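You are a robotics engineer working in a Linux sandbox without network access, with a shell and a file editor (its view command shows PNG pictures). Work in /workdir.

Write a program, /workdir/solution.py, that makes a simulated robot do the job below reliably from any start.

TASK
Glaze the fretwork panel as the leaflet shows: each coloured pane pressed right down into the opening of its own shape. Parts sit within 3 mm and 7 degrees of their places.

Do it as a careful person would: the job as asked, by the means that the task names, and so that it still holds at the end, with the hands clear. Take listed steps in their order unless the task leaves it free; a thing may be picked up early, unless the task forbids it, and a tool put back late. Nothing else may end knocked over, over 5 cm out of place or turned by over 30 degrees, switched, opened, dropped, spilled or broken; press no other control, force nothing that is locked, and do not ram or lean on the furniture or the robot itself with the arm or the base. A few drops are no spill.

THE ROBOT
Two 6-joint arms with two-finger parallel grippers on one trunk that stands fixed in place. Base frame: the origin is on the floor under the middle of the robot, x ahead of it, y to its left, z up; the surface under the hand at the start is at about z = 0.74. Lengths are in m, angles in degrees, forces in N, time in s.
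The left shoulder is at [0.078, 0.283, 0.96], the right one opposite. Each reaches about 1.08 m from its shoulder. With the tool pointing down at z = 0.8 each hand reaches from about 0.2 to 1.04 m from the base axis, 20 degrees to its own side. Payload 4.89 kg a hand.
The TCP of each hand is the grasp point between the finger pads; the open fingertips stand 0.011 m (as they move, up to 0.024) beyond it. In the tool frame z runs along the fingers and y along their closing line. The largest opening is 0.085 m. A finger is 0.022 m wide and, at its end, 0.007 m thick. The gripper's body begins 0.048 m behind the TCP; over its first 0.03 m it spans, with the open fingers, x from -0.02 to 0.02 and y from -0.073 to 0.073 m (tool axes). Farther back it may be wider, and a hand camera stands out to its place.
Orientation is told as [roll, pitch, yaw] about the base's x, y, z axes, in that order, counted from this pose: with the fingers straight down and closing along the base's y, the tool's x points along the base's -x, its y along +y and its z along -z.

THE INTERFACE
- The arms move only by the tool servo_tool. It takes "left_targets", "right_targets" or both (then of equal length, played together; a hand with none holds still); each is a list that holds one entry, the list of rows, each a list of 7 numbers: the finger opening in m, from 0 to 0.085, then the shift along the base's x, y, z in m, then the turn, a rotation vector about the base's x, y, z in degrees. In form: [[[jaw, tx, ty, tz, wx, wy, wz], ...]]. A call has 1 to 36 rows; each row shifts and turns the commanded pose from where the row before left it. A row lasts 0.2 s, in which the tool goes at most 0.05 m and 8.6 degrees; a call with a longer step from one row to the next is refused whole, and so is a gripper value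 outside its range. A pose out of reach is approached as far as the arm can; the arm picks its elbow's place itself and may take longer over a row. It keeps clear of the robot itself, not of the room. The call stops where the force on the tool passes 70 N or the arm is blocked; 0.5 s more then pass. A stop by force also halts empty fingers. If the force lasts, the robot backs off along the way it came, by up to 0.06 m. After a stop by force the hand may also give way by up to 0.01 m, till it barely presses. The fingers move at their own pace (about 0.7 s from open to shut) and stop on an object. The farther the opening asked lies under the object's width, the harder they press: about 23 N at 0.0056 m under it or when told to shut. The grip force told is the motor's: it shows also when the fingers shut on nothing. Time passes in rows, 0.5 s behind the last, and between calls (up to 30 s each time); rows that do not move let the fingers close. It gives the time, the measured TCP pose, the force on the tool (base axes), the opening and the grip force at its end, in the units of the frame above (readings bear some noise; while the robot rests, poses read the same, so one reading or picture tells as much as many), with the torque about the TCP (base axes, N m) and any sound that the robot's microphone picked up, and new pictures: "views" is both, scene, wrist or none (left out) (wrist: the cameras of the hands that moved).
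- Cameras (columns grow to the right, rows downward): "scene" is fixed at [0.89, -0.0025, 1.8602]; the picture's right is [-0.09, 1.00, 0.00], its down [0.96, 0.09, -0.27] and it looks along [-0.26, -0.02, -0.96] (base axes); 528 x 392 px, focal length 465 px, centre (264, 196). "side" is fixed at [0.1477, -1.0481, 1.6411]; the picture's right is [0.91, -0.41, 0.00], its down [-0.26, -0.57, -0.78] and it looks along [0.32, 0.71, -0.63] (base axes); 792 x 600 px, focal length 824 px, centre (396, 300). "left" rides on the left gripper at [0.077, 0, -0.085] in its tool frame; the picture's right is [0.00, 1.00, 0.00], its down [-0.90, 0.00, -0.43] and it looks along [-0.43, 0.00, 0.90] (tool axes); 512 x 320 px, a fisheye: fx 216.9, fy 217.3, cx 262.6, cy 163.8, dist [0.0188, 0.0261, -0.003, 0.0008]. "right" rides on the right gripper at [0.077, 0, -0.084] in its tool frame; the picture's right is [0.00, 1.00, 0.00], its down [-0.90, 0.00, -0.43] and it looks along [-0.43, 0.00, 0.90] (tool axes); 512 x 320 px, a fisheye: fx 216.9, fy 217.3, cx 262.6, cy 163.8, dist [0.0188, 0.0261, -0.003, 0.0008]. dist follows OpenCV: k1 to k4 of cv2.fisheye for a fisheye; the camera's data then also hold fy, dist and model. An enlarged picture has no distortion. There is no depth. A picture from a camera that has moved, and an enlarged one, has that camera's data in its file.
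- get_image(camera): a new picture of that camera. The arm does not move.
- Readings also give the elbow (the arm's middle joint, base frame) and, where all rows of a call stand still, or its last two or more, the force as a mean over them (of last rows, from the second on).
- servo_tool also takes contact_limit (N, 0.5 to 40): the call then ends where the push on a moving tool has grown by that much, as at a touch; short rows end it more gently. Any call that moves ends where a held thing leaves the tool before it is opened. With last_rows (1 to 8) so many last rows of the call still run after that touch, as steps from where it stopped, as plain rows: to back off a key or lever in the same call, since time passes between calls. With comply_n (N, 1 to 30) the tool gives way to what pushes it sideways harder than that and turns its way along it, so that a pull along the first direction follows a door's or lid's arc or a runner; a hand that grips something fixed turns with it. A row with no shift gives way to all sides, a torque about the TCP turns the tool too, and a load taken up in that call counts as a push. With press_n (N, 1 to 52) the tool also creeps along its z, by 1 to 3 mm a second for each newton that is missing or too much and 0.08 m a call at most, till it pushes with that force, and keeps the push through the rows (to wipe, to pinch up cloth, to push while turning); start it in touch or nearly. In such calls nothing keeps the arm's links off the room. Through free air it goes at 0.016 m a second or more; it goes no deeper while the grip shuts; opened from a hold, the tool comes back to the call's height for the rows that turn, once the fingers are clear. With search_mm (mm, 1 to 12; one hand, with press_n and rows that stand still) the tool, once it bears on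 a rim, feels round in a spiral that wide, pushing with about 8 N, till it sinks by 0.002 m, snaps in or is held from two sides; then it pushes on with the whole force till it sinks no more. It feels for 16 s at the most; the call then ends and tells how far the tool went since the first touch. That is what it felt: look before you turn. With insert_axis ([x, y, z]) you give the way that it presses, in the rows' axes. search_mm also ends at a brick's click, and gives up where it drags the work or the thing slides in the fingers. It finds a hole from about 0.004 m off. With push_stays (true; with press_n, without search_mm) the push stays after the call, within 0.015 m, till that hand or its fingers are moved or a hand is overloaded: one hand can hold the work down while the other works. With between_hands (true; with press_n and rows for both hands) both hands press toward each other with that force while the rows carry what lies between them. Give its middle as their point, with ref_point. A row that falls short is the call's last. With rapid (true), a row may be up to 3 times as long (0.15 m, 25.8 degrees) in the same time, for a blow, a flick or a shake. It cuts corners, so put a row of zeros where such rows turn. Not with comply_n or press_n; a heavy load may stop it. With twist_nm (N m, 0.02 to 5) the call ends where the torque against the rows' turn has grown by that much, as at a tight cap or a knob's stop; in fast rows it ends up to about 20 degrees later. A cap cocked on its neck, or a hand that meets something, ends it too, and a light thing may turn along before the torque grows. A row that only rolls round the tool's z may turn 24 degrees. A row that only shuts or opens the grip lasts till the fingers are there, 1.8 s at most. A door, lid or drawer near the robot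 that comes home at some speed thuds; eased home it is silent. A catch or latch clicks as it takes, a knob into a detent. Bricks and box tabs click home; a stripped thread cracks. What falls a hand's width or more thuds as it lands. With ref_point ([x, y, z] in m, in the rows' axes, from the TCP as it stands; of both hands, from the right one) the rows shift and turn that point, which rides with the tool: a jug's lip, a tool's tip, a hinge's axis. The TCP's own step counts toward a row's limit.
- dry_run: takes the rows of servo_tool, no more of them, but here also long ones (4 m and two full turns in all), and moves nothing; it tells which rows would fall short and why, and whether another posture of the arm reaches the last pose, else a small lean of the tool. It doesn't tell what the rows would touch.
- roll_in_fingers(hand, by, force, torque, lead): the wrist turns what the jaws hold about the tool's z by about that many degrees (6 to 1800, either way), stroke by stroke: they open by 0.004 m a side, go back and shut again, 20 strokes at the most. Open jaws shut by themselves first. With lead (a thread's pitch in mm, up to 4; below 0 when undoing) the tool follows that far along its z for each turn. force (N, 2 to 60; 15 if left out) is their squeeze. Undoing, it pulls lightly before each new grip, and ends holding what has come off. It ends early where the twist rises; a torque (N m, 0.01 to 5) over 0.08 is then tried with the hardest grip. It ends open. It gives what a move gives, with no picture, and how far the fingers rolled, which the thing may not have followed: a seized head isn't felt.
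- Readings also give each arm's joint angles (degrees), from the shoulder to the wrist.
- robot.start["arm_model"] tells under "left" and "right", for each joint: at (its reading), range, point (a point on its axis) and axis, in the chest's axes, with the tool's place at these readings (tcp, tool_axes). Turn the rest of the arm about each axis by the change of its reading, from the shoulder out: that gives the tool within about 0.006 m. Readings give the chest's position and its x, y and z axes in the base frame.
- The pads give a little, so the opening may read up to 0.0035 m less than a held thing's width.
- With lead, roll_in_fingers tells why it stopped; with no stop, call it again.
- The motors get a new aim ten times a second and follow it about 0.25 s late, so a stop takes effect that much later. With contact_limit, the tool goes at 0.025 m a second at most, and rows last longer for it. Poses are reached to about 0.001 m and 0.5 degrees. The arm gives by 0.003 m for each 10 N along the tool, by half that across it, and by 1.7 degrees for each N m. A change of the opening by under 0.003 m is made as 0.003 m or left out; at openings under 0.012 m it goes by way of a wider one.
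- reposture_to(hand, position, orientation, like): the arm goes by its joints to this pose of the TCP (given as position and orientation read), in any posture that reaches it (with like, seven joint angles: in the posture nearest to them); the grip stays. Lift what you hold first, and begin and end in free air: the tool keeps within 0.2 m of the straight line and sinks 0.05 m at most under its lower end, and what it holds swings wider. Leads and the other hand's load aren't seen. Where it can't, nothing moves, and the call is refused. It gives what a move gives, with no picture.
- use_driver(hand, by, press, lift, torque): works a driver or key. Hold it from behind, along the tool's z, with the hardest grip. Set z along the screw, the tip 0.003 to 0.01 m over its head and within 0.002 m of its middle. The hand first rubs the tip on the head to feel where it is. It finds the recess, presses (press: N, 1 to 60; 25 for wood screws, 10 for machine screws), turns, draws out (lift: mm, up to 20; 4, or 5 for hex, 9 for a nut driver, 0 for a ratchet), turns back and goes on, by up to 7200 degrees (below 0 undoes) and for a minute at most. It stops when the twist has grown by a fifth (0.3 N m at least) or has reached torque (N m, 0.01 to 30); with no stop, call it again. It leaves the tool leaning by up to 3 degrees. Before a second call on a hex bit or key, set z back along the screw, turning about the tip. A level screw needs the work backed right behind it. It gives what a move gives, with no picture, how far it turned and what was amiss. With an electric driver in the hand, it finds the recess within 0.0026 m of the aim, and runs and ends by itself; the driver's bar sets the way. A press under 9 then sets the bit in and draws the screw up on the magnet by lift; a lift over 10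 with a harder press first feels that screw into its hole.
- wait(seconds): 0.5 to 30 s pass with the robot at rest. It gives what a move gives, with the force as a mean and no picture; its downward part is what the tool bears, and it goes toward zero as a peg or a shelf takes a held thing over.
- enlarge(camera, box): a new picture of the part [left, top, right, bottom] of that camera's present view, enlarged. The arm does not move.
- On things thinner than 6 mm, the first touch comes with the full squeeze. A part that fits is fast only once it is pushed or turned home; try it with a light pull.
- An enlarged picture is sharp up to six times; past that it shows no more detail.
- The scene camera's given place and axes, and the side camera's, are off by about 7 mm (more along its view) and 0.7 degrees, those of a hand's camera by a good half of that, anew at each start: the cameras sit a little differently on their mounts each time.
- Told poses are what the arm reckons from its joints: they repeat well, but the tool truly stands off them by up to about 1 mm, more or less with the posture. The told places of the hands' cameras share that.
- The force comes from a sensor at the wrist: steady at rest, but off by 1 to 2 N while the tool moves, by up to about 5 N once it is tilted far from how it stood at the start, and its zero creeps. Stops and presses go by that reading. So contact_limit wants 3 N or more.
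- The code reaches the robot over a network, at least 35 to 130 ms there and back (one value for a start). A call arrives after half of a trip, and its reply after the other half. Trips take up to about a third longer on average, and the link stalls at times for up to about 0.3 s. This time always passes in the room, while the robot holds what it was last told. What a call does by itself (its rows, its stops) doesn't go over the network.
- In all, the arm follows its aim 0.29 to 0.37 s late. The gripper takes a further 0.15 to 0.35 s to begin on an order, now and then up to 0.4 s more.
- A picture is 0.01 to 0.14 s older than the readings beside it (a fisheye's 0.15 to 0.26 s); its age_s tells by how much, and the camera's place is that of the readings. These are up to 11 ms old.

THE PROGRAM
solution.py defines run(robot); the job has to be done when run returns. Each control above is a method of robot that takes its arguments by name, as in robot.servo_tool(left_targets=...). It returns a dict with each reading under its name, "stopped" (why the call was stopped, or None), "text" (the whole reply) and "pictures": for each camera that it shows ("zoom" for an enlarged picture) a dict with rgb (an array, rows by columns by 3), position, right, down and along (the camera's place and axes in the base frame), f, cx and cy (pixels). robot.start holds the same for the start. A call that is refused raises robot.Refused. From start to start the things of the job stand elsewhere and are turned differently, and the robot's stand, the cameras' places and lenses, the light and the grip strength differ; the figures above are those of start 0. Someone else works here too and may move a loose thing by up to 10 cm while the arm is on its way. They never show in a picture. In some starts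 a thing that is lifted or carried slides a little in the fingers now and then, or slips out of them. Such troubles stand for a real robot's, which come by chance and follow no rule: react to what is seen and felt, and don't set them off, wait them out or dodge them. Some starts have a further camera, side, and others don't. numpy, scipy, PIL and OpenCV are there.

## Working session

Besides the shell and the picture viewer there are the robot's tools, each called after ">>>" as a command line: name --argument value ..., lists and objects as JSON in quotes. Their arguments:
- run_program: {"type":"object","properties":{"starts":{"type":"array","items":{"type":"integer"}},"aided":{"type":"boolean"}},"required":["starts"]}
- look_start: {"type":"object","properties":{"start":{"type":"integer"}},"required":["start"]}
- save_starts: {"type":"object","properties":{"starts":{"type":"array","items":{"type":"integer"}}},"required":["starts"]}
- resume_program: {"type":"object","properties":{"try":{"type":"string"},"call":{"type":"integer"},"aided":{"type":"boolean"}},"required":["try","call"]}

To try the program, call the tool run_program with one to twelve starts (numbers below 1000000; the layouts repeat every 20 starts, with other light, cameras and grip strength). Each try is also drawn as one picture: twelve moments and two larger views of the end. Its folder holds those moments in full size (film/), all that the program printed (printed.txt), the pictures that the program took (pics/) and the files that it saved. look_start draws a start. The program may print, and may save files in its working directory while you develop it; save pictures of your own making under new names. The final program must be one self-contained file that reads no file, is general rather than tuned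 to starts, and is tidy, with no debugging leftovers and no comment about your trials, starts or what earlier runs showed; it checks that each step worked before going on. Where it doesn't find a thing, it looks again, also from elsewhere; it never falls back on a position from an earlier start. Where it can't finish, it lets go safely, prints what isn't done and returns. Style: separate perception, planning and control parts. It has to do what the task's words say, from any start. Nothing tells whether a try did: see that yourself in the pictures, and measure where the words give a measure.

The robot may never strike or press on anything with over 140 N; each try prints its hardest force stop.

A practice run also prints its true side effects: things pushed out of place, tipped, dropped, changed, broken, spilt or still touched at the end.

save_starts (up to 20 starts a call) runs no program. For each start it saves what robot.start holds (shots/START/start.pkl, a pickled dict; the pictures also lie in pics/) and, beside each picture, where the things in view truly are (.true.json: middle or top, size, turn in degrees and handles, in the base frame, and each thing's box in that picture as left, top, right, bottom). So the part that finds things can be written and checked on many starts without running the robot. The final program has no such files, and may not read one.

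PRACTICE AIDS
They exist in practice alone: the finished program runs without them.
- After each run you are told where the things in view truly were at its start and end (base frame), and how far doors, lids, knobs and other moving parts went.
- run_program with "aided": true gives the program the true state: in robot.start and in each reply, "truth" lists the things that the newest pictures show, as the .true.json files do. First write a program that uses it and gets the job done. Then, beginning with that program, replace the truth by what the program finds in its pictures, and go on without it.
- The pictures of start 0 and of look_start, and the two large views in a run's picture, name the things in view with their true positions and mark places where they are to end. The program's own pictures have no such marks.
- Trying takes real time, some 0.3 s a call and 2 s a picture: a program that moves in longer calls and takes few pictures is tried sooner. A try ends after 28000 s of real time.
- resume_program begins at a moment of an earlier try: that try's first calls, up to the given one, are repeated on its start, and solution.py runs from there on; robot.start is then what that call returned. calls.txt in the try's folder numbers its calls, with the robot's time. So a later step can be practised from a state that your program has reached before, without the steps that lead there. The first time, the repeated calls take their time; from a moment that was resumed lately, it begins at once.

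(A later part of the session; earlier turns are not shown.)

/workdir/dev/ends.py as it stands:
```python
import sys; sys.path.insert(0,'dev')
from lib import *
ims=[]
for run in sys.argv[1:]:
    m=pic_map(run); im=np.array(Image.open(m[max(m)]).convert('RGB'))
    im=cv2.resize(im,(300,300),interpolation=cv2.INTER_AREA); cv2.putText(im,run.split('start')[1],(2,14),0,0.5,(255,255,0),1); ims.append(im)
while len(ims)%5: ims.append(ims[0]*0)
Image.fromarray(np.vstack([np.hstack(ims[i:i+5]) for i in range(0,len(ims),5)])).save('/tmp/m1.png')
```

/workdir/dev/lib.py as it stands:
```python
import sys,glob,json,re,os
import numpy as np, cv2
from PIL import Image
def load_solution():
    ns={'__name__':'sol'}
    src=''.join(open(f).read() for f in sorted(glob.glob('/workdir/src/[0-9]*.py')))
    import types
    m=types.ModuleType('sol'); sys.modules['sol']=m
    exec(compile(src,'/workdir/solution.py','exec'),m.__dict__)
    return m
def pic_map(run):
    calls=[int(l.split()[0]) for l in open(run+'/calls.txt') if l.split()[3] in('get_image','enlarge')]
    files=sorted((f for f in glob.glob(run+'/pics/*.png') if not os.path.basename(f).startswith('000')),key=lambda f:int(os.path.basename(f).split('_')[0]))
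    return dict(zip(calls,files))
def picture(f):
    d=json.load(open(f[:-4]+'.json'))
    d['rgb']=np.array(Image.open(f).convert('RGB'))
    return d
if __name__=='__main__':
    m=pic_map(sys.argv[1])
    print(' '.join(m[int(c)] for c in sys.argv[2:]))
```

View /tmp/m1.png

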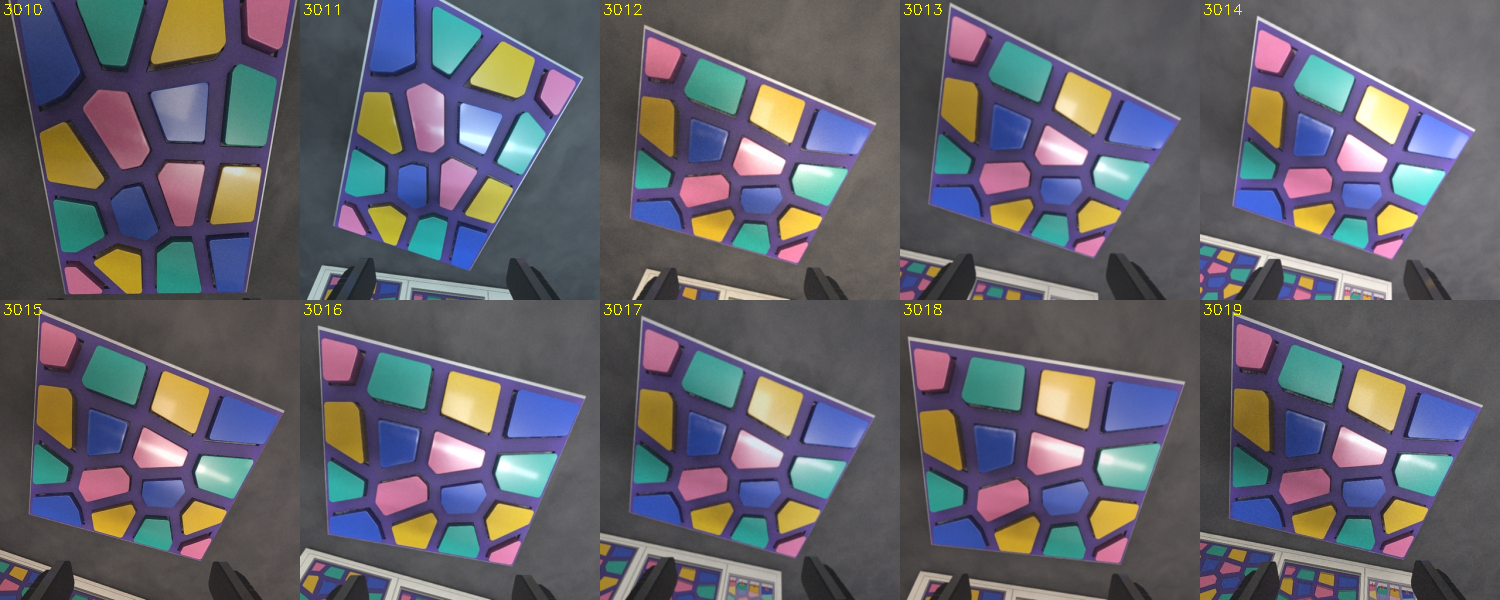

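>>> run_program --starts '[3000,3001,3002,3003,3004,3005,3006,3007,3008,3009]'

```text
start 3000: the program ran to its end; ended at 776 s after 381 calls; force stops 0; side effects: none; picture: runs/019_start3000/film.png
truly, at the start (base frame, m): fretwork panel middle [0.745, -0.043, 0.752], turned -91.0 degrees; blue pane middle [0.726, -0.262, 0.75], turned -144.0 degrees; yellow pane middle [0.803, -0.374, 0.75], turned 90.0 degrees; teal pane middle [0.527, -0.315, 0.75], turned -52.0 degrees; pink pane middle [0.667, 0.321, 0.75], turned -77.0 degrees; teal pane middle [0.695, -0.36, 0.75], turned -84.0 degrees; pink pane middle [0.682, 0.434, 0.75], turned 84.0 degrees; blue pane middle [0.842, -0.262, 0.75], turned -14.0 degrees; yellow pane middle [0.581, -0.49, 0.75], turned 165.0 degrees; yellow pane middle [0.547, 0.192, 0.75], turned -104.0 degrees; blue pane middle [0.645, 0.21, 0.75], turned -88.0 degrees; pink pane middle [0.903, 0.25, 0.75], turned -94.0 degrees; teal pane middle [0.817, 0.229, 0.75], turned 179.0 degrees; pink pane middle [0.698, -0.496, 0.75], turned -29.0 degrees; teal pane middle [0.811, 0.354, 0.75], turned 155.0 degrees; yellow pane middle [0.723, 0.174, 0.75], turned -107.0 degrees
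truly, at the end (base frame, m): fretwork panel middle [0.745, -0.043, 0.752], turned -91.0 degrees; blue pane middle [0.664, 0.059, 0.766], turned -91.0 degrees; yellow pane middle [0.664, -0.023, 0.766], turned -91.0 degrees; teal pane middle [0.658, -0.101, 0.766], turned -91.0 degrees; pink pane middle [0.653, -0.161, 0.766], turned -91.0 degrees; teal pane middle [0.719, 0.059, 0.766], turned -91.0 degrees; pink pane middle [0.719, -0.025, 0.766], turned -92.0 degrees; blue pane middle [0.721, -0.098, 0.766], turned -91.0 degrees; yellow pane middle [0.715, -0.157, 0.766], turned -91.0 degrees; yellow pane middle [0.791, 0.061, 0.766], turned -91.0 degrees; blue pane middle [0.767, -0.008, 0.766], turned -91.0 degrees; pink pane middle [0.778, -0.086, 0.766], turned -91.0 degrees; teal pane middle [0.777, -0.159, 0.766], turned -91.0 degrees; pink pane middle [0.834, 0.072, 0.766], turned -91.0 degrees; teal pane middle [0.828, 0.004, 0.766], turned -91.0 degrees; yellow pane middle [0.823, -0.065, 0.766], turned -91.0 degrees
All panes are pressed into their openings.

start 3001: the program ran to its end; ended at 746 s after 372 calls; force stops 0; side effects: none; picture: runs/019_start3001/film.png
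truly, at the start (base frame, m): fretwork panel middle [0.659, 0.061, 0.752], turned -85.0 degrees; blue pane middle [0.625, -0.164, 0.75], turned -148.0 degrees; yellow pane middle [0.686, -0.257, 0.75], turned -45.0 degrees; teal pane middle [0.367, -0.251, 0.75], turned 126.0 degrees; pink pane middle [0.516, 0.401, 0.75], turned -73.0 degrees; teal pane middle [0.584, -0.257, 0.75], turned -89.0 degrees; pink pane middle [0.409, 0.437, 0.75], turned -87.0 degrees; blue pane middle [0.758, -0.158, 0.75], turned 1.0 degrees; yellow pane middle [0.449, -0.346, 0.75], turned -122.0 degrees; yellow pane middle [0.521, 0.29, 0.75], turned -34.0 degrees; blue pane middle [0.622, 0.374, 0.75], turned -61.0 degrees; pink pane middle [0.734, 0.374, 0.75], turned -107.0 degrees; teal pane middle [0.756, 0.284, 0.75], turned -152.0 degrees; pink pane middle [0.68, -0.393, 0.75], turned 11.0 degrees; teal pane middle [0.671, 0.473, 0.75], turned -117.0 degrees; yellow pane middle [0.627, 0.28, 0.75], turned -123.0 degrees
truly, at the end (base frame, m): fretwork panel middle [0.659, 0.061, 0.752], turned -85.0 degrees; blue pane middle [0.567, 0.153, 0.766], turned -85.0 degrees; yellow pane middle [0.574, 0.074, 0.766], turned -85.0 degrees; teal pane middle [0.579, -0.006, 0.766], turned -85.0 degrees; pink pane middle [0.58, -0.065, 0.766], turned -85.0 degrees; teal pane middle [0.621, 0.161, 0.766], turned -85.0 degrees; pink pane middle [0.631, 0.077, 0.766], turned -85.0 degrees; blue pane middle [0.64, 0.005, 0.766], turned -84.0 degrees; yellow pane middle [0.641, -0.055, 0.766], turned -85.0 degrees; yellow pane middle [0.694, 0.171, 0.766], turned -84.0 degrees; blue pane middle [0.676, 0.1, 0.766], turned -85.0 degrees; pink pane middle [0.696, 0.023, 0.766], turned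 -85.0 degrees; teal pane middle [0.703, -0.049, 0.766], turned -85.0 degrees; pink pane middle [0.734, 0.186, 0.766], turned -85.0 degrees; teal pane middle [0.736, 0.118, 0.766], turned -85.0 degrees; yellow pane middle [0.738, 0.047, 0.766], turned -85.0 degrees
All panes are pressed into their openings.

start 3002: the program ran to its end; ended at 782 s after 396 calls; force stops 0; side effects: none; picture: runs/019_start3002/film.png
truly, at the start (base frame, m): fretwork panel middle [0.76, -0.146, 0.752], turned -92.0 degrees; blue pane middle [0.778, -0.368, 0.75], turned -143.0 degrees; yellow pane middle [1.009, -0.422, 0.75], turned -9.0 degrees; teal pane middle [0.614, -0.392, 0.75], turned -121.0 degrees; pink pane middle [0.547, 0.14, 0.75], turned -129.0 degrees; teal pane middle [0.804, -0.481, 0.75], turned -77.0 degrees; pink pane middle [0.694, 0.3, 0.75], turned 68.0 degrees; blue pane middle [0.919, -0.382, 0.75], turned -12.0 degrees; yellow pane middle [0.663, -0.575, 0.75], turned -95.0 degrees; yellow pane middle [0.645, 0.069, 0.75], turned -47.0 degrees; blue pane middle [0.795, 0.167, 0.75], turned -75.0 degrees; pink pane middle [0.912, 0.192, 0.75], turned -115.0 degrees; teal pane middle [0.869, 0.083, 0.75], turned -171.0 degrees; pink pane middle [0.794, -0.584, 0.75], turned -89.0 degrees; teal pane middle [0.853, 0.3, 0.75], turned -98.0 degrees; yellow pane middle [0.787, 0.065, 0.75], turned -120.0 degrees
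truly, at the end (base frame, m): fretwork panel middle [0.76, -0.146, 0.752], turned -92.0 degrees; blue pane middle [0.68, -0.044, 0.766], turned -92.0 degrees; yellow pane middle [0.678, -0.124, 0.766], turned -92.0 degrees; teal pane middle [0.672, -0.204, 0.766], turned -92.0 degrees; pink pane middle [0.667, -0.261, 0.766], turned -92.0 degrees; teal pane middle [0.734, -0.044, 0.766], turned -91.0 degrees; pink pane middle [0.734, -0.129, 0.766], turned -92.0 degrees; blue pane middle [0.735, -0.201, 0.766], turned -92.0 degrees; yellow pane middle [0.728, -0.26, 0.766], turned -92.0 degrees; yellow pane middle [0.807, -0.041, 0.766], turned -91.0 degrees; blue pane middle [0.782, -0.11, 0.766], turned -92.0 degrees; pink pane middle [0.792, -0.19, 0.766], turned -92.0 degrees; teal pane middle [0.791, -0.262, 0.766], turned -92.0 degrees; pink pane middle [0.849, -0.032, 0.766], turned -92.0 degrees; teal pane middle [0.843, -0.098, 0.766], turned -92.0 degrees; yellow pane middle [0.837, -0.17, 0.766], turned -92.0 degrees
The teal pane of step 2: it isn't where it was.
All panes are pressed into their openings.

start 3003: the program ran to its end; ended at 733 s after 374 calls; force stops 0; side effects: none; picture: runs/019_start3003/film.png
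truly, at the start (base frame, m): fretwork panel middle [0.763, 0.019, 0.752], turned -89.0 degrees; blue pane middle [0.749, -0.202, 0.75], turned -129.0 degrees; yellow pane middle [0.938, -0.313, 0.75], turned -107.0 degrees; teal pane middle [0.532, -0.282, 0.75], turned 0.0 degrees; pink pane middle [0.605, 0.336, 0.75], turned -54.0 degrees; teal pane middle [0.771, -0.307, 0.75], turned -80.0 degrees; pink pane middle [0.693, 0.446, 0.75], turned -69.0 degrees; blue pane middle [0.852, -0.235, 0.75], turned -13.0 degrees; yellow pane middle [0.692, -0.403, 0.75], turned -152.0 degrees; yellow pane middle [0.615, 0.244, 0.75], turned -58.0 degrees; blue pane middle [0.76, 0.344, 0.75], turned -74.0 degrees; pink pane middle [0.876, 0.327, 0.75], turned -90.0 degrees; teal pane middle [0.879, 0.242, 0.75], turned -149.0 degrees; pink pane middle [0.847, -0.343, 0.75], turned -135.0 degrees; teal pane middle [0.859, 0.438, 0.75], turned -124.0 degrees; yellow pane middle [0.767, 0.231, 0.75], turned -118.0 degrees
truly, at the end (base frame, m): fretwork panel middle [0.763, 0.019, 0.752], turned -89.0 degrees; blue pane middle [0.678, 0.117, 0.766], turned -89.0 degrees; yellow pane middle [0.68, 0.036, 0.766], turned -88.0 degrees; teal pane middle [0.678, -0.042, 0.766], turned -89.0 degrees; pink pane middle [0.676, -0.101, 0.766], turned -89.0 degrees; teal pane middle [0.733, 0.121, 0.766], turned -89.0 degrees; pink pane middle [0.736, 0.037, 0.766], turned -89.0 degrees; blue pane middle [0.741, -0.036, 0.766], turned -89.0 degrees; yellow pane middle [0.738, -0.096, 0.766], turned -88.0 degrees; yellow pane middle [0.805, 0.127, 0.766], turned -89.0 degrees; blue pane middle [0.783, 0.057, 0.766], turned -89.0 degrees; pink pane middle [0.797, -0.022,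 0.766], turned -89.0 degrees; teal pane middle [0.799, -0.094, 0.766], turned -89.0 degrees; pink pane middle [0.846, 0.138, 0.766], turned -88.0 degrees; teal pane middle [0.842, 0.071, 0.766], turned -89.0 degrees; yellow pane middle [0.841, 0.0, 0.766], turned -89.0 degrees
All panes are pressed into their openings.

start 3004: the program ran to its end; ended at 760 s after 386 calls; force stops 0; side effects: none; picture: runs/019_start3004/film.png
truly, at the start (base frame, m): fretwork panel middle [0.657, -0.043, 0.752], turned -94.0 degrees; blue pane middle [0.675, -0.264, 0.75], turned -148.0 degrees; yellow pane middle [0.797, -0.375, 0.75], turned -43.0 degrees; teal pane middle [0.475, -0.364, 0.75], turned -81.0 degrees; pink pane middle [0.562, 0.277, 0.75], turned -89.0 degrees; teal pane middle [0.687, -0.363, 0.75], turned -79.0 degrees; pink pane middle [0.505, 0.387, 0.75], turned -81.0 degrees; blue pane middle [0.785, -0.269, 0.75], turned 2.0 degrees; yellow pane middle [0.593, -0.513, 0.75], turned -16.0 degrees; yellow pane middle [0.47, 0.117, 0.75], turned -75.0 degrees; blue pane middle [0.653, 0.293, 0.75], turned -53.0 degrees; pink pane middle [0.765, 0.32, 0.75], turned -118.0 degrees; teal pane middle [0.755, 0.161, 0.75], turned -171.0 degrees; pink pane middle [0.718, -0.488, 0.75], turned -32.0 degrees; teal pane middle [0.712, 0.431, 0.75], turned 129.0 degrees; yellow pane middle [0.672, 0.173, 0.75], turned -118.0 degrees
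truly, at the end (base frame, m): fretwork panel middle [0.657, -0.043, 0.752], turned -94.0 degrees; blue pane middle [0.582, 0.064, 0.766], turned -94.0 degrees; yellow pane middle [0.576, -0.017, 0.766], turned -94.0 degrees; teal pane middle [0.566, -0.096, 0.766], turned -94.0 degrees; pink pane middle [0.559, -0.155, 0.766], turned -95.0 degrees; teal pane middle [0.636, 0.061, 0.766], turned -95.0 degrees; pink pane middle [0.633, -0.024, 0.766], turned -95.0 degrees; blue pane middle [0.63, -0.096, 0.766], turned -94.0 degrees; yellow pane middle [0.622, -0.154, 0.766], turned -94.0 degrees; yellow pane middle [0.71, 0.059, 0.766], turned -94.0 degrees; blue pane middle [0.681, -0.008, 0.766], turned -94.0 degrees; pink pane middle [0.688, -0.088, 0.766], turned -94.0 degrees; teal pane middle [0.682, -0.16, 0.766], turned -94.0 degrees; pink pane middle [0.752, 0.068, 0.766], turned -94.0 degrees; teal pane middle [0.743, 0.0, 0.766], turned -94.0 degrees; yellow pane middle [0.734, -0.071, 0.766], turned -94.0 degrees
The pink pane of step 5: the fingers didn't shut on it.
All panes are pressed into their openings.

start 3005: the program ran to its end; ended at 833 s after 416 calls; force stops 0; side effects: none; picture: runs/019_start3005/film.png
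truly, at the start (base frame, m): fretwork panel middle [0.788, -0.138, 0.752], turned -86.0 degrees; blue pane middle [0.776, -0.389, 0.75], turned -159.0 degrees; yellow pane middle [0.884, -0.454, 0.75], turned -86.0 degrees; teal pane middle [0.512, -0.357, 0.75], turned 164.0 degrees; pink pane middle [0.667, 0.217, 0.75], turned -104.0 degrees; teal pane middle [0.783, -0.487, 0.75], turned -74.0 degrees; pink pane middle [0.75, 0.31, 0.75], turned 63.0 degrees; blue pane middle [0.869, -0.346, 0.75], turned -10.0 degrees; yellow pane middle [0.648, -0.533, 0.75], turned -147.0 degrees; yellow pane middle [0.627, 0.111, 0.75], turned -91.0 degrees; blue pane middle [0.819, 0.2, 0.75], turned -53.0 degrees; pink pane middle [0.931, 0.184, 0.75], turned -133.0 degrees; teal pane middle [0.858, 0.07, 0.75], turned -170.0 degrees; pink pane middle [0.827, -0.608, 0.75], turned 64.0 degrees; teal pane middle [0.844, 0.291, 0.75], turned -113.0 degrees; yellow pane middle [0.767, 0.082, 0.75], turned -118.0 degrees
truly, at the end (base frame, m): fretwork panel middle [0.788, -0.138, 0.752], turned -86.0 degrees; blue pane middle [0.698, -0.044, 0.766], turned -86.0 degrees; yellow pane middle [0.704, -0.126, 0.766], turned -86.0 degrees; teal pane middle [0.706, -0.204, 0.766], turned -86.0 degrees; pink pane middle [0.707, -0.263, 0.766], turned -86.0 degrees; teal pane middle [0.753, -0.039, 0.766], turned -86.0 degrees; pink pane middle [0.761, -0.123, 0.766], turned -86.0 degrees; blue pane middle [0.768, -0.195, 0.766], turned -86.0 degrees; yellow pane middle [0.768, -0.255, 0.766], turned -86.0 degrees; yellow pane middle [0.825, -0.03, 0.766], turned -86.0 degrees; blue pane middle [0.806, -0.1, 0.766], turned -86.0 degrees; pink pane middle [0.824, -0.178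, 0.766], turned -86.0 degrees; teal pane middle [0.829, -0.25, 0.766], turned -86.0 degrees; pink pane middle [0.865, -0.016, 0.766], turned -86.0 degrees; teal pane middle [0.865, -0.083, 0.766], turned -87.0 degrees; yellow pane middle [0.867, -0.154, 0.766], turned -86.0 degrees
The teal pane of step 2: stopped in row 5 (left hand): the held thing left the tool; the commanded pose is now the measured one.
The teal pane of step 2: the fingers didn't shut on it.
All panes are pressed into their openings.

start 3006: the program ran to its end; ended at 893 s after 427 calls; force stops 0; side effects: none; picture: runs/019_start3006/film.png
truly, at the start (base frame, m): fretwork panel middle [0.856, -0.003, 0.752], turned -92.0 degrees; blue pane middle [0.825, -0.214, 0.75], turned -148.0 degrees; yellow pane middle [1.022, -0.281, 0.75], turned -78.0 degrees; teal pane middle [0.695, -0.283, 0.75], turned -120.0 degrees; pink pane middle [0.715, 0.363, 0.75], turned -70.0 degrees; teal pane middle [0.841, -0.323, 0.75], turned -89.0 degrees; pink pane middle [0.737, 0.456, 0.75], turned -66.0 degrees; blue pane middle [0.946, -0.218, 0.75], turned -4.0 degrees; yellow pane middle [0.692, -0.397, 0.75], turned -108.0 degrees; yellow pane middle [0.661, 0.127, 0.75], turned -74.0 degrees; blue pane middle [0.831, 0.329, 0.75], turned -55.0 degrees; pink pane middle [0.942, 0.321, 0.75], turned -104.0 degrees; teal pane middle [0.947, 0.215, 0.75], turned -145.0 degrees; pink pane middle [0.93, -0.37, 0.75], turned -26.0 degrees; teal pane middle [0.87, 0.433, 0.75], turned -102.0 degrees; yellow pane middle [0.828, 0.221, 0.75], turned -129.0 degrees
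truly, at the end (base frame, m): fretwork panel middle [0.856, -0.003, 0.752], turned -92.0 degrees; blue pane middle [0.776, 0.1, 0.766], turned -92.0 degrees; yellow pane middle [0.774, 0.019, 0.766], turned -92.0 degrees; teal pane middle [0.768, -0.06, 0.766], turned -92.0 degrees; pink pane middle [0.762, -0.12, 0.766], turned -92.0 degrees; teal pane middle [0.83, 0.1, 0.766], turned -92.0 degrees; pink pane middle [0.83, 0.015, 0.766], turned -92.0 degrees; blue pane middle [0.831, -0.058, 0.766], turned -91.0 degrees; yellow pane middle [0.825, -0.117, 0.766], turned -92.0 degrees; yellow pane middle [0.904, 0.101, 0.766], turned -92.0 degrees; blue pane middle [0.878, 0.034, 0.766], turned -92.0 degrees; pink pane middle [0.889, -0.046, 0.766], turned -92.0 degrees; teal pane middle [0.886, -0.118, 0.766], turned -92.0 degrees; pink pane middle [0.946, 0.112, 0.766], turned -92.0 degrees; teal pane middle [0.938, 0.045, 0.766], turned -92.0 degrees; yellow pane middle [0.934, -0.026, 0.766], turned -92.0 degrees
The blue pane of step 2: the fingers didn't shut on it.
The pink pane of step 5: stopped in row 7 (left hand): the held thing left the tool; the commanded pose is now the measured one.
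All panes are pressed into their openings.

start 3007: the program ran to its end; ended at 735 s after 374 calls; force stops 0; side effects: none; picture: runs/019_start3007/film.png
truly, at the start (base frame, m): fretwork panel middle [0.77, -0.103, 0.752], turned -88.0 degrees; blue pane middle [0.78, -0.312, 0.75], turned -147.0 degrees; yellow pane middle [0.961, -0.382, 0.75], turned -105.0 degrees; teal pane middle [0.591, -0.431, 0.75], turned -118.0 degrees; pink pane middle [0.632, 0.237, 0.75], turned -88.0 degrees; teal pane middle [0.759, -0.406, 0.75], turned -83.0 degrees; pink pane middle [0.754, 0.312, 0.75], turned 87.0 degrees; blue pane middle [0.872, -0.31, 0.75], turned -30.0 degrees; yellow pane middle [0.651, -0.521, 0.75], turned -119.0 degrees; yellow pane middle [0.678, 0.125, 0.75], turned -104.0 degrees; blue pane middle [0.765, 0.211, 0.75], turned -60.0 degrees; pink pane middle [0.947, 0.231, 0.75], turned -122.0 degrees; teal pane middle [0.87, 0.11, 0.75], turned -169.0 degrees; pink pane middle [0.841, -0.457, 0.75], turned -92.0 degrees; teal pane middle [0.859, 0.301, 0.75], turned -100.0 degrees; yellow pane middle [0.786, 0.115, 0.75], turned -120.0 degrees
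truly, at the end (base frame, m): fretwork panel middle [0.77, -0.103, 0.752], turned -88.0 degrees; blue pane middle [0.683, -0.006, 0.766], turned -88.0 degrees; yellow pane middle [0.686, -0.088, 0.766], turned -88.0 degrees; teal pane middle [0.686, -0.165, 0.766], turned -88.0 degrees; pink pane middle [0.686, -0.225, 0.766], turned -88.0 degrees; teal pane middle [0.739, -0.003, 0.766], turned -88.0 degrees; pink pane middle [0.744, -0.086, 0.766], turned -88.0 degrees; blue pane middle [0.75, -0.159, 0.766], turned -87.0 degrees; yellow pane middle [0.747, -0.218, 0.766], turned -88.0 degrees; yellow pane middle [0.811, 0.005, 0.766], turned -88.0 degrees; blue pane middle [0.789, -0.065, 0.766], turned -87.0 degrees; pink pane middle [0.806, -0.143, 0.766], turned -88.0 degrees; teal pane middle [0.809, -0.216, 0.766], turned -88.0 degrees; pink pane middle [0.852, 0.018, 0.766], turned -88.0 degrees; teal pane middle [0.85, -0.05, 0.766], turned -88.0 degrees; yellow pane middle [0.848, -0.12, 0.766], turned -88.0 degrees
All panes are pressed into their openings.

start 3008: the program ran to its end; ended at 727 s after 374 calls; force stops 0; side effects: none; picture: runs/019_start3008/film.png
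truly, at the start (base frame, m): fretwork panel middle [0.614, 0.056, 0.752], turned -87.0 degrees; blue pane middle [0.619, -0.162, 0.75], turned -143.0 degrees; yellow pane middle [0.733, -0.299, 0.75], turned -73.0 degrees; teal pane middle [0.524, -0.255, 0.75], turned -76.0 degrees; pink pane middle [0.412, 0.267, 0.75], turned -108.0 degrees; teal pane middle [0.633, -0.256, 0.75], turned -83.0 degrees; pink pane middle [0.468, 0.502, 0.75], turned -69.0 degrees; blue pane middle [0.718, -0.188, 0.75], turned -13.0 degrees; yellow pane middle [0.531, -0.374, 0.75], turned -145.0 degrees; yellow pane middle [0.511, 0.287, 0.75], turned -69.0 degrees; blue pane middle [0.633, 0.377, 0.75], turned -69.0 degrees; pink pane middle [0.728, 0.366, 0.75], turned -131.0 degrees; teal pane middle [0.722, 0.266, 0.75], turned -75.0 degrees; pink pane middle [0.642, -0.354, 0.75], turned -1.0 degrees; teal pane middle [0.681, 0.475, 0.75], turned 100.0 degrees; yellow pane middle [0.62, 0.273, 0.75], turned -111.0 degrees
truly, at the end (base frame, m): fretwork panel middle [0.614, 0.056, 0.752], turned -87.0 degrees; blue pane middle [0.526, 0.152, 0.766], turned -87.0 degrees; yellow pane middle [0.531, 0.071, 0.766], turned -87.0 degrees; teal pane middle [0.531, -0.007, 0.766], turned -87.0 degrees; pink pane middle [0.531, -0.067, 0.766], turned -87.0 degrees; teal pane middle [0.581, 0.158, 0.766], turned -88.0 degrees; pink pane middle [0.587, 0.073, 0.766], turned -87.0 degrees; blue pane middle [0.594, 0.001, 0.766], turned -87.0 degrees; yellow pane middle [0.592, -0.059, 0.766], turned -87.0 degrees; yellow pane middle [0.653, 0.165, 0.766], turned -87.0 degrees; blue pane middle [0.633, 0.095, 0.766], turned -87.0 degrees; pink pane middle [0.65, 0.016, 0.766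], turned -87.0 degrees; teal pane middle [0.653, -0.055, 0.766], turned -87.0 degrees; pink pane middle [0.693, 0.178, 0.766], turned -88.0 degrees; teal pane middle [0.693, 0.112, 0.766], turned -87.0 degrees; yellow pane middle [0.693, 0.039, 0.766], turned -87.0 degrees
All panes are pressed into their openings.

start 3009: the program ran to its end; ended at 765 s after 383 calls; force stops 0; side effects: none; picture: runs/019_start3009/film.png
truly, at the start (base frame, m): fretwork panel middle [0.782, 0.052, 0.752], turned -95.0 degrees; blue pane middle [0.775, -0.164, 0.75], turned -148.0 degrees; yellow pane middle [0.973, -0.26, 0.75], turned -5.0 degrees; teal pane middle [0.676, -0.228, 0.75], turned -59.0 degrees; pink pane middle [0.692, 0.374, 0.75], turned -65.0 degrees; teal pane middle [0.775, -0.266, 0.75], turned -90.0 degrees; pink pane middle [0.664, 0.516, 0.75], turned -77.0 degrees; blue pane middle [0.903, -0.185, 0.75], turned 7.0 degrees; yellow pane middle [0.553, -0.282, 0.75], turned -154.0 degrees; yellow pane middle [0.596, 0.23, 0.75], turned -67.0 degrees; blue pane middle [0.82, 0.394, 0.75], turned -74.0 degrees; pink pane middle [0.906, 0.387, 0.75], turned -101.0 degrees; teal pane middle [0.862, 0.265, 0.75], turned -130.0 degrees; pink pane middle [0.891, -0.31, 0.75], turned -51.0 degrees; teal pane middle [0.864, 0.509, 0.75], turned 14.0 degrees; yellow pane middle [0.773, 0.277, 0.75], turned -114.0 degrees
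truly, at the end (base frame, m): fretwork panel middle [0.782, 0.052, 0.752], turned -95.0 degrees; blue pane middle [0.707, 0.159, 0.766], turned -95.0 degrees; yellow pane middle [0.701, 0.079, 0.766], turned -95.0 degrees; teal pane middle [0.69, 0.0, 0.766], turned -95.0 degrees; pink pane middle [0.682, -0.06, 0.766], turned -95.0 degrees; teal pane middle [0.762, 0.156, 0.766], turned -95.0 degrees; pink pane middle [0.757, 0.071, 0.766], turned -95.0 degrees; blue pane middle [0.754, -0.001, 0.766], turned -95.0 degrees; yellow pane middle [0.744, -0.06, 0.766], turned -95.0 degrees; yellow pane middle [0.835, 0.154, 0.766], turned -95.0 degrees; blue pane middle [0.805, 0.087, 0.766], turned -95.0 degrees; pink pane middle [0.811, 0.008, 0.766], turned -95.0 degrees; teal pane middle [0.805, -0.065, 0.766], turned -95.0 degrees; pink pane middle [0.876, 0.161, 0.766], turned -95.0 degrees; teal pane middle [0.867, 0.096, 0.766], turned -95.0 degrees; yellow pane middle [0.857, 0.024, 0.766], turned -95.0 degrees
All panes are pressed into their openings.
```

```bash
cd /workdir && ls runs | tail -25 && python dev/ends.py runs/019_* ; ls -la /tmp/m1.png solution.py; python -m py_compile solution.py && echo compiled
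```

```text
017_start1006
017_start2001
017_start2003
017_start2011
017_start2019
018_start3010
018_start3011
018_start3012
018_start3013
018_start3014
018_start3015
018_start3016
018_start3017
018_start3018
018_start3019
019_start3000
019_start3001
019_start3002
019_start3003
019_start3004
019_start3005
019_start3006
019_start3007
019_start3008
019_start3009
-rw-r--r-- 1 agent agent 1187238 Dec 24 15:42 /tmp/m1.png
-rw-r--r-- 1 agent agent   90946 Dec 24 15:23 solution.py
compiled
```

View /tmp/m1.png

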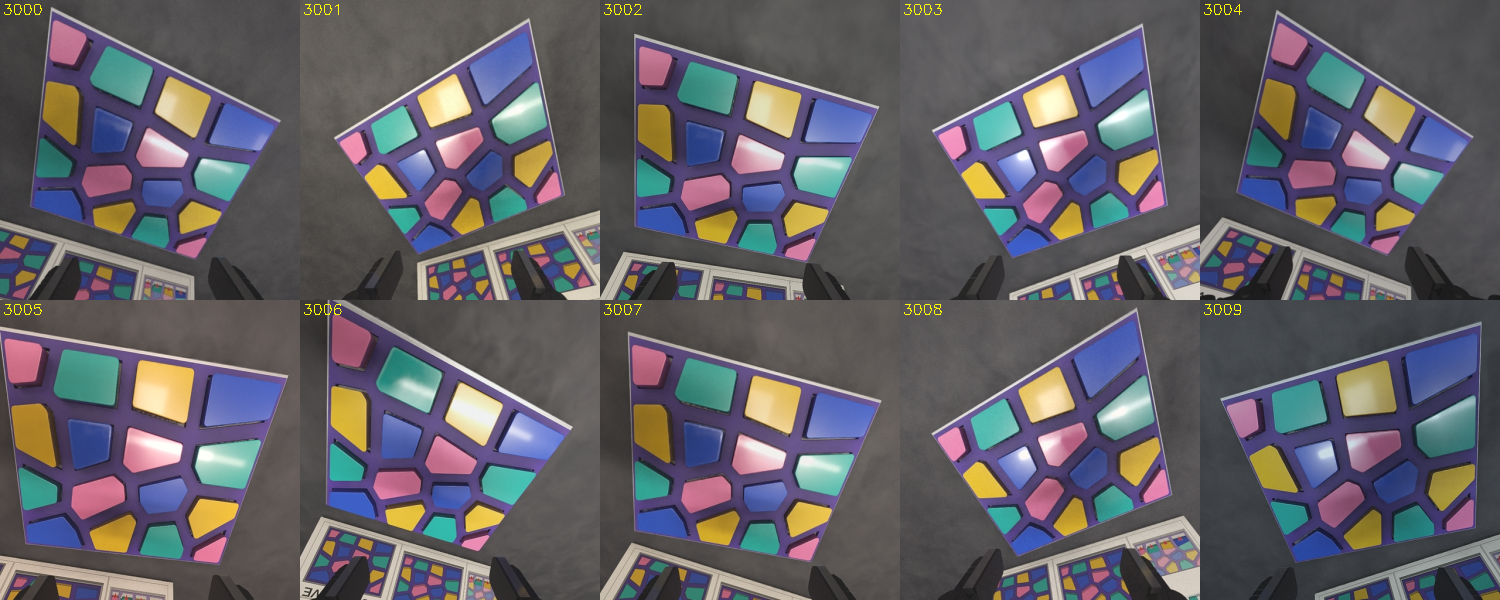

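```bash
cd /workdir && for d in runs/018_* runs/019_*; do echo "== $d"; cat $d/printed.txt; done | head -150; ls runs/019_start3000
```

```text
== runs/018_start3010
The pink pane of step 3: the fingers didn't shut on it.
The pink pane of step 3: stopped in row 8 (left hand): the held thing left the tool; the commanded pose is now the measured one.
The blue pane of step 3: stopped in row 8 (left hand): the held thing left the tool; the commanded pose is now the measured one.
The yellow pane of step 3: stopped in row 5 (left hand): the held thing left the tool; the commanded pose is now the measured one.
The blue pane of step 5: stopped in row 5 (right hand): the held thing left the tool; the commanded pose is now the measured one.
All panes are pressed into their openings.
== runs/018_start3011
The yellow pane of step 3: it isn't where it was.
All panes are pressed into their openings.
== runs/018_start3012
All panes are pressed into their openings.
== runs/018_start3013
The yellow pane of step 2: it isn't where it was.
All panes are pressed into their openings.
== runs/018_start3014
All panes are pressed into their openings.
== runs/018_start3015
All panes are pressed into their openings.
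== runs/018_start3016
The yellow pane of step 4: it isn't where it was.
All panes are pressed into their openings.
== runs/018_start3017
All panes are pressed into their openings.
== runs/018_start3018
All panes are pressed into their openings.
== runs/018_start3019
All panes are pressed into their openings.
== runs/019_start3000
All panes are pressed into their openings.
== runs/019_start3001
All panes are pressed into their openings.
== runs/019_start3002
The teal pane of step 2: it isn't where it was.
All panes are pressed into their openings.
== runs/019_start3003
All panes are pressed into their openings.
== runs/019_start3004
The pink pane of step 5: the fingers didn't shut on it.
All panes are pressed into their openings.
== runs/019_start3005
The teal pane of step 2: stopped in row 5 (left hand): the held thing left the tool; the commanded pose is now the measured one.
The teal pane of step 2: the fingers didn't shut on it.
All panes are pressed into their openings.
== runs/019_start3006
The blue pane of step 2: the fingers didn't shut on it.
The pink pane of step 5: stopped in row 7 (left hand): the held thing left the tool; the commanded pose is now the measured one.
All panes are pressed into their openings.
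== runs/019_start3007
All panes are pressed into their openings.
== runs/019_start3008
All panes are pressed into their openings.
== runs/019_start3009
All panes are pressed into their openings.
calls.txt
film
film.png
pics
printed.txt
solution.py
```

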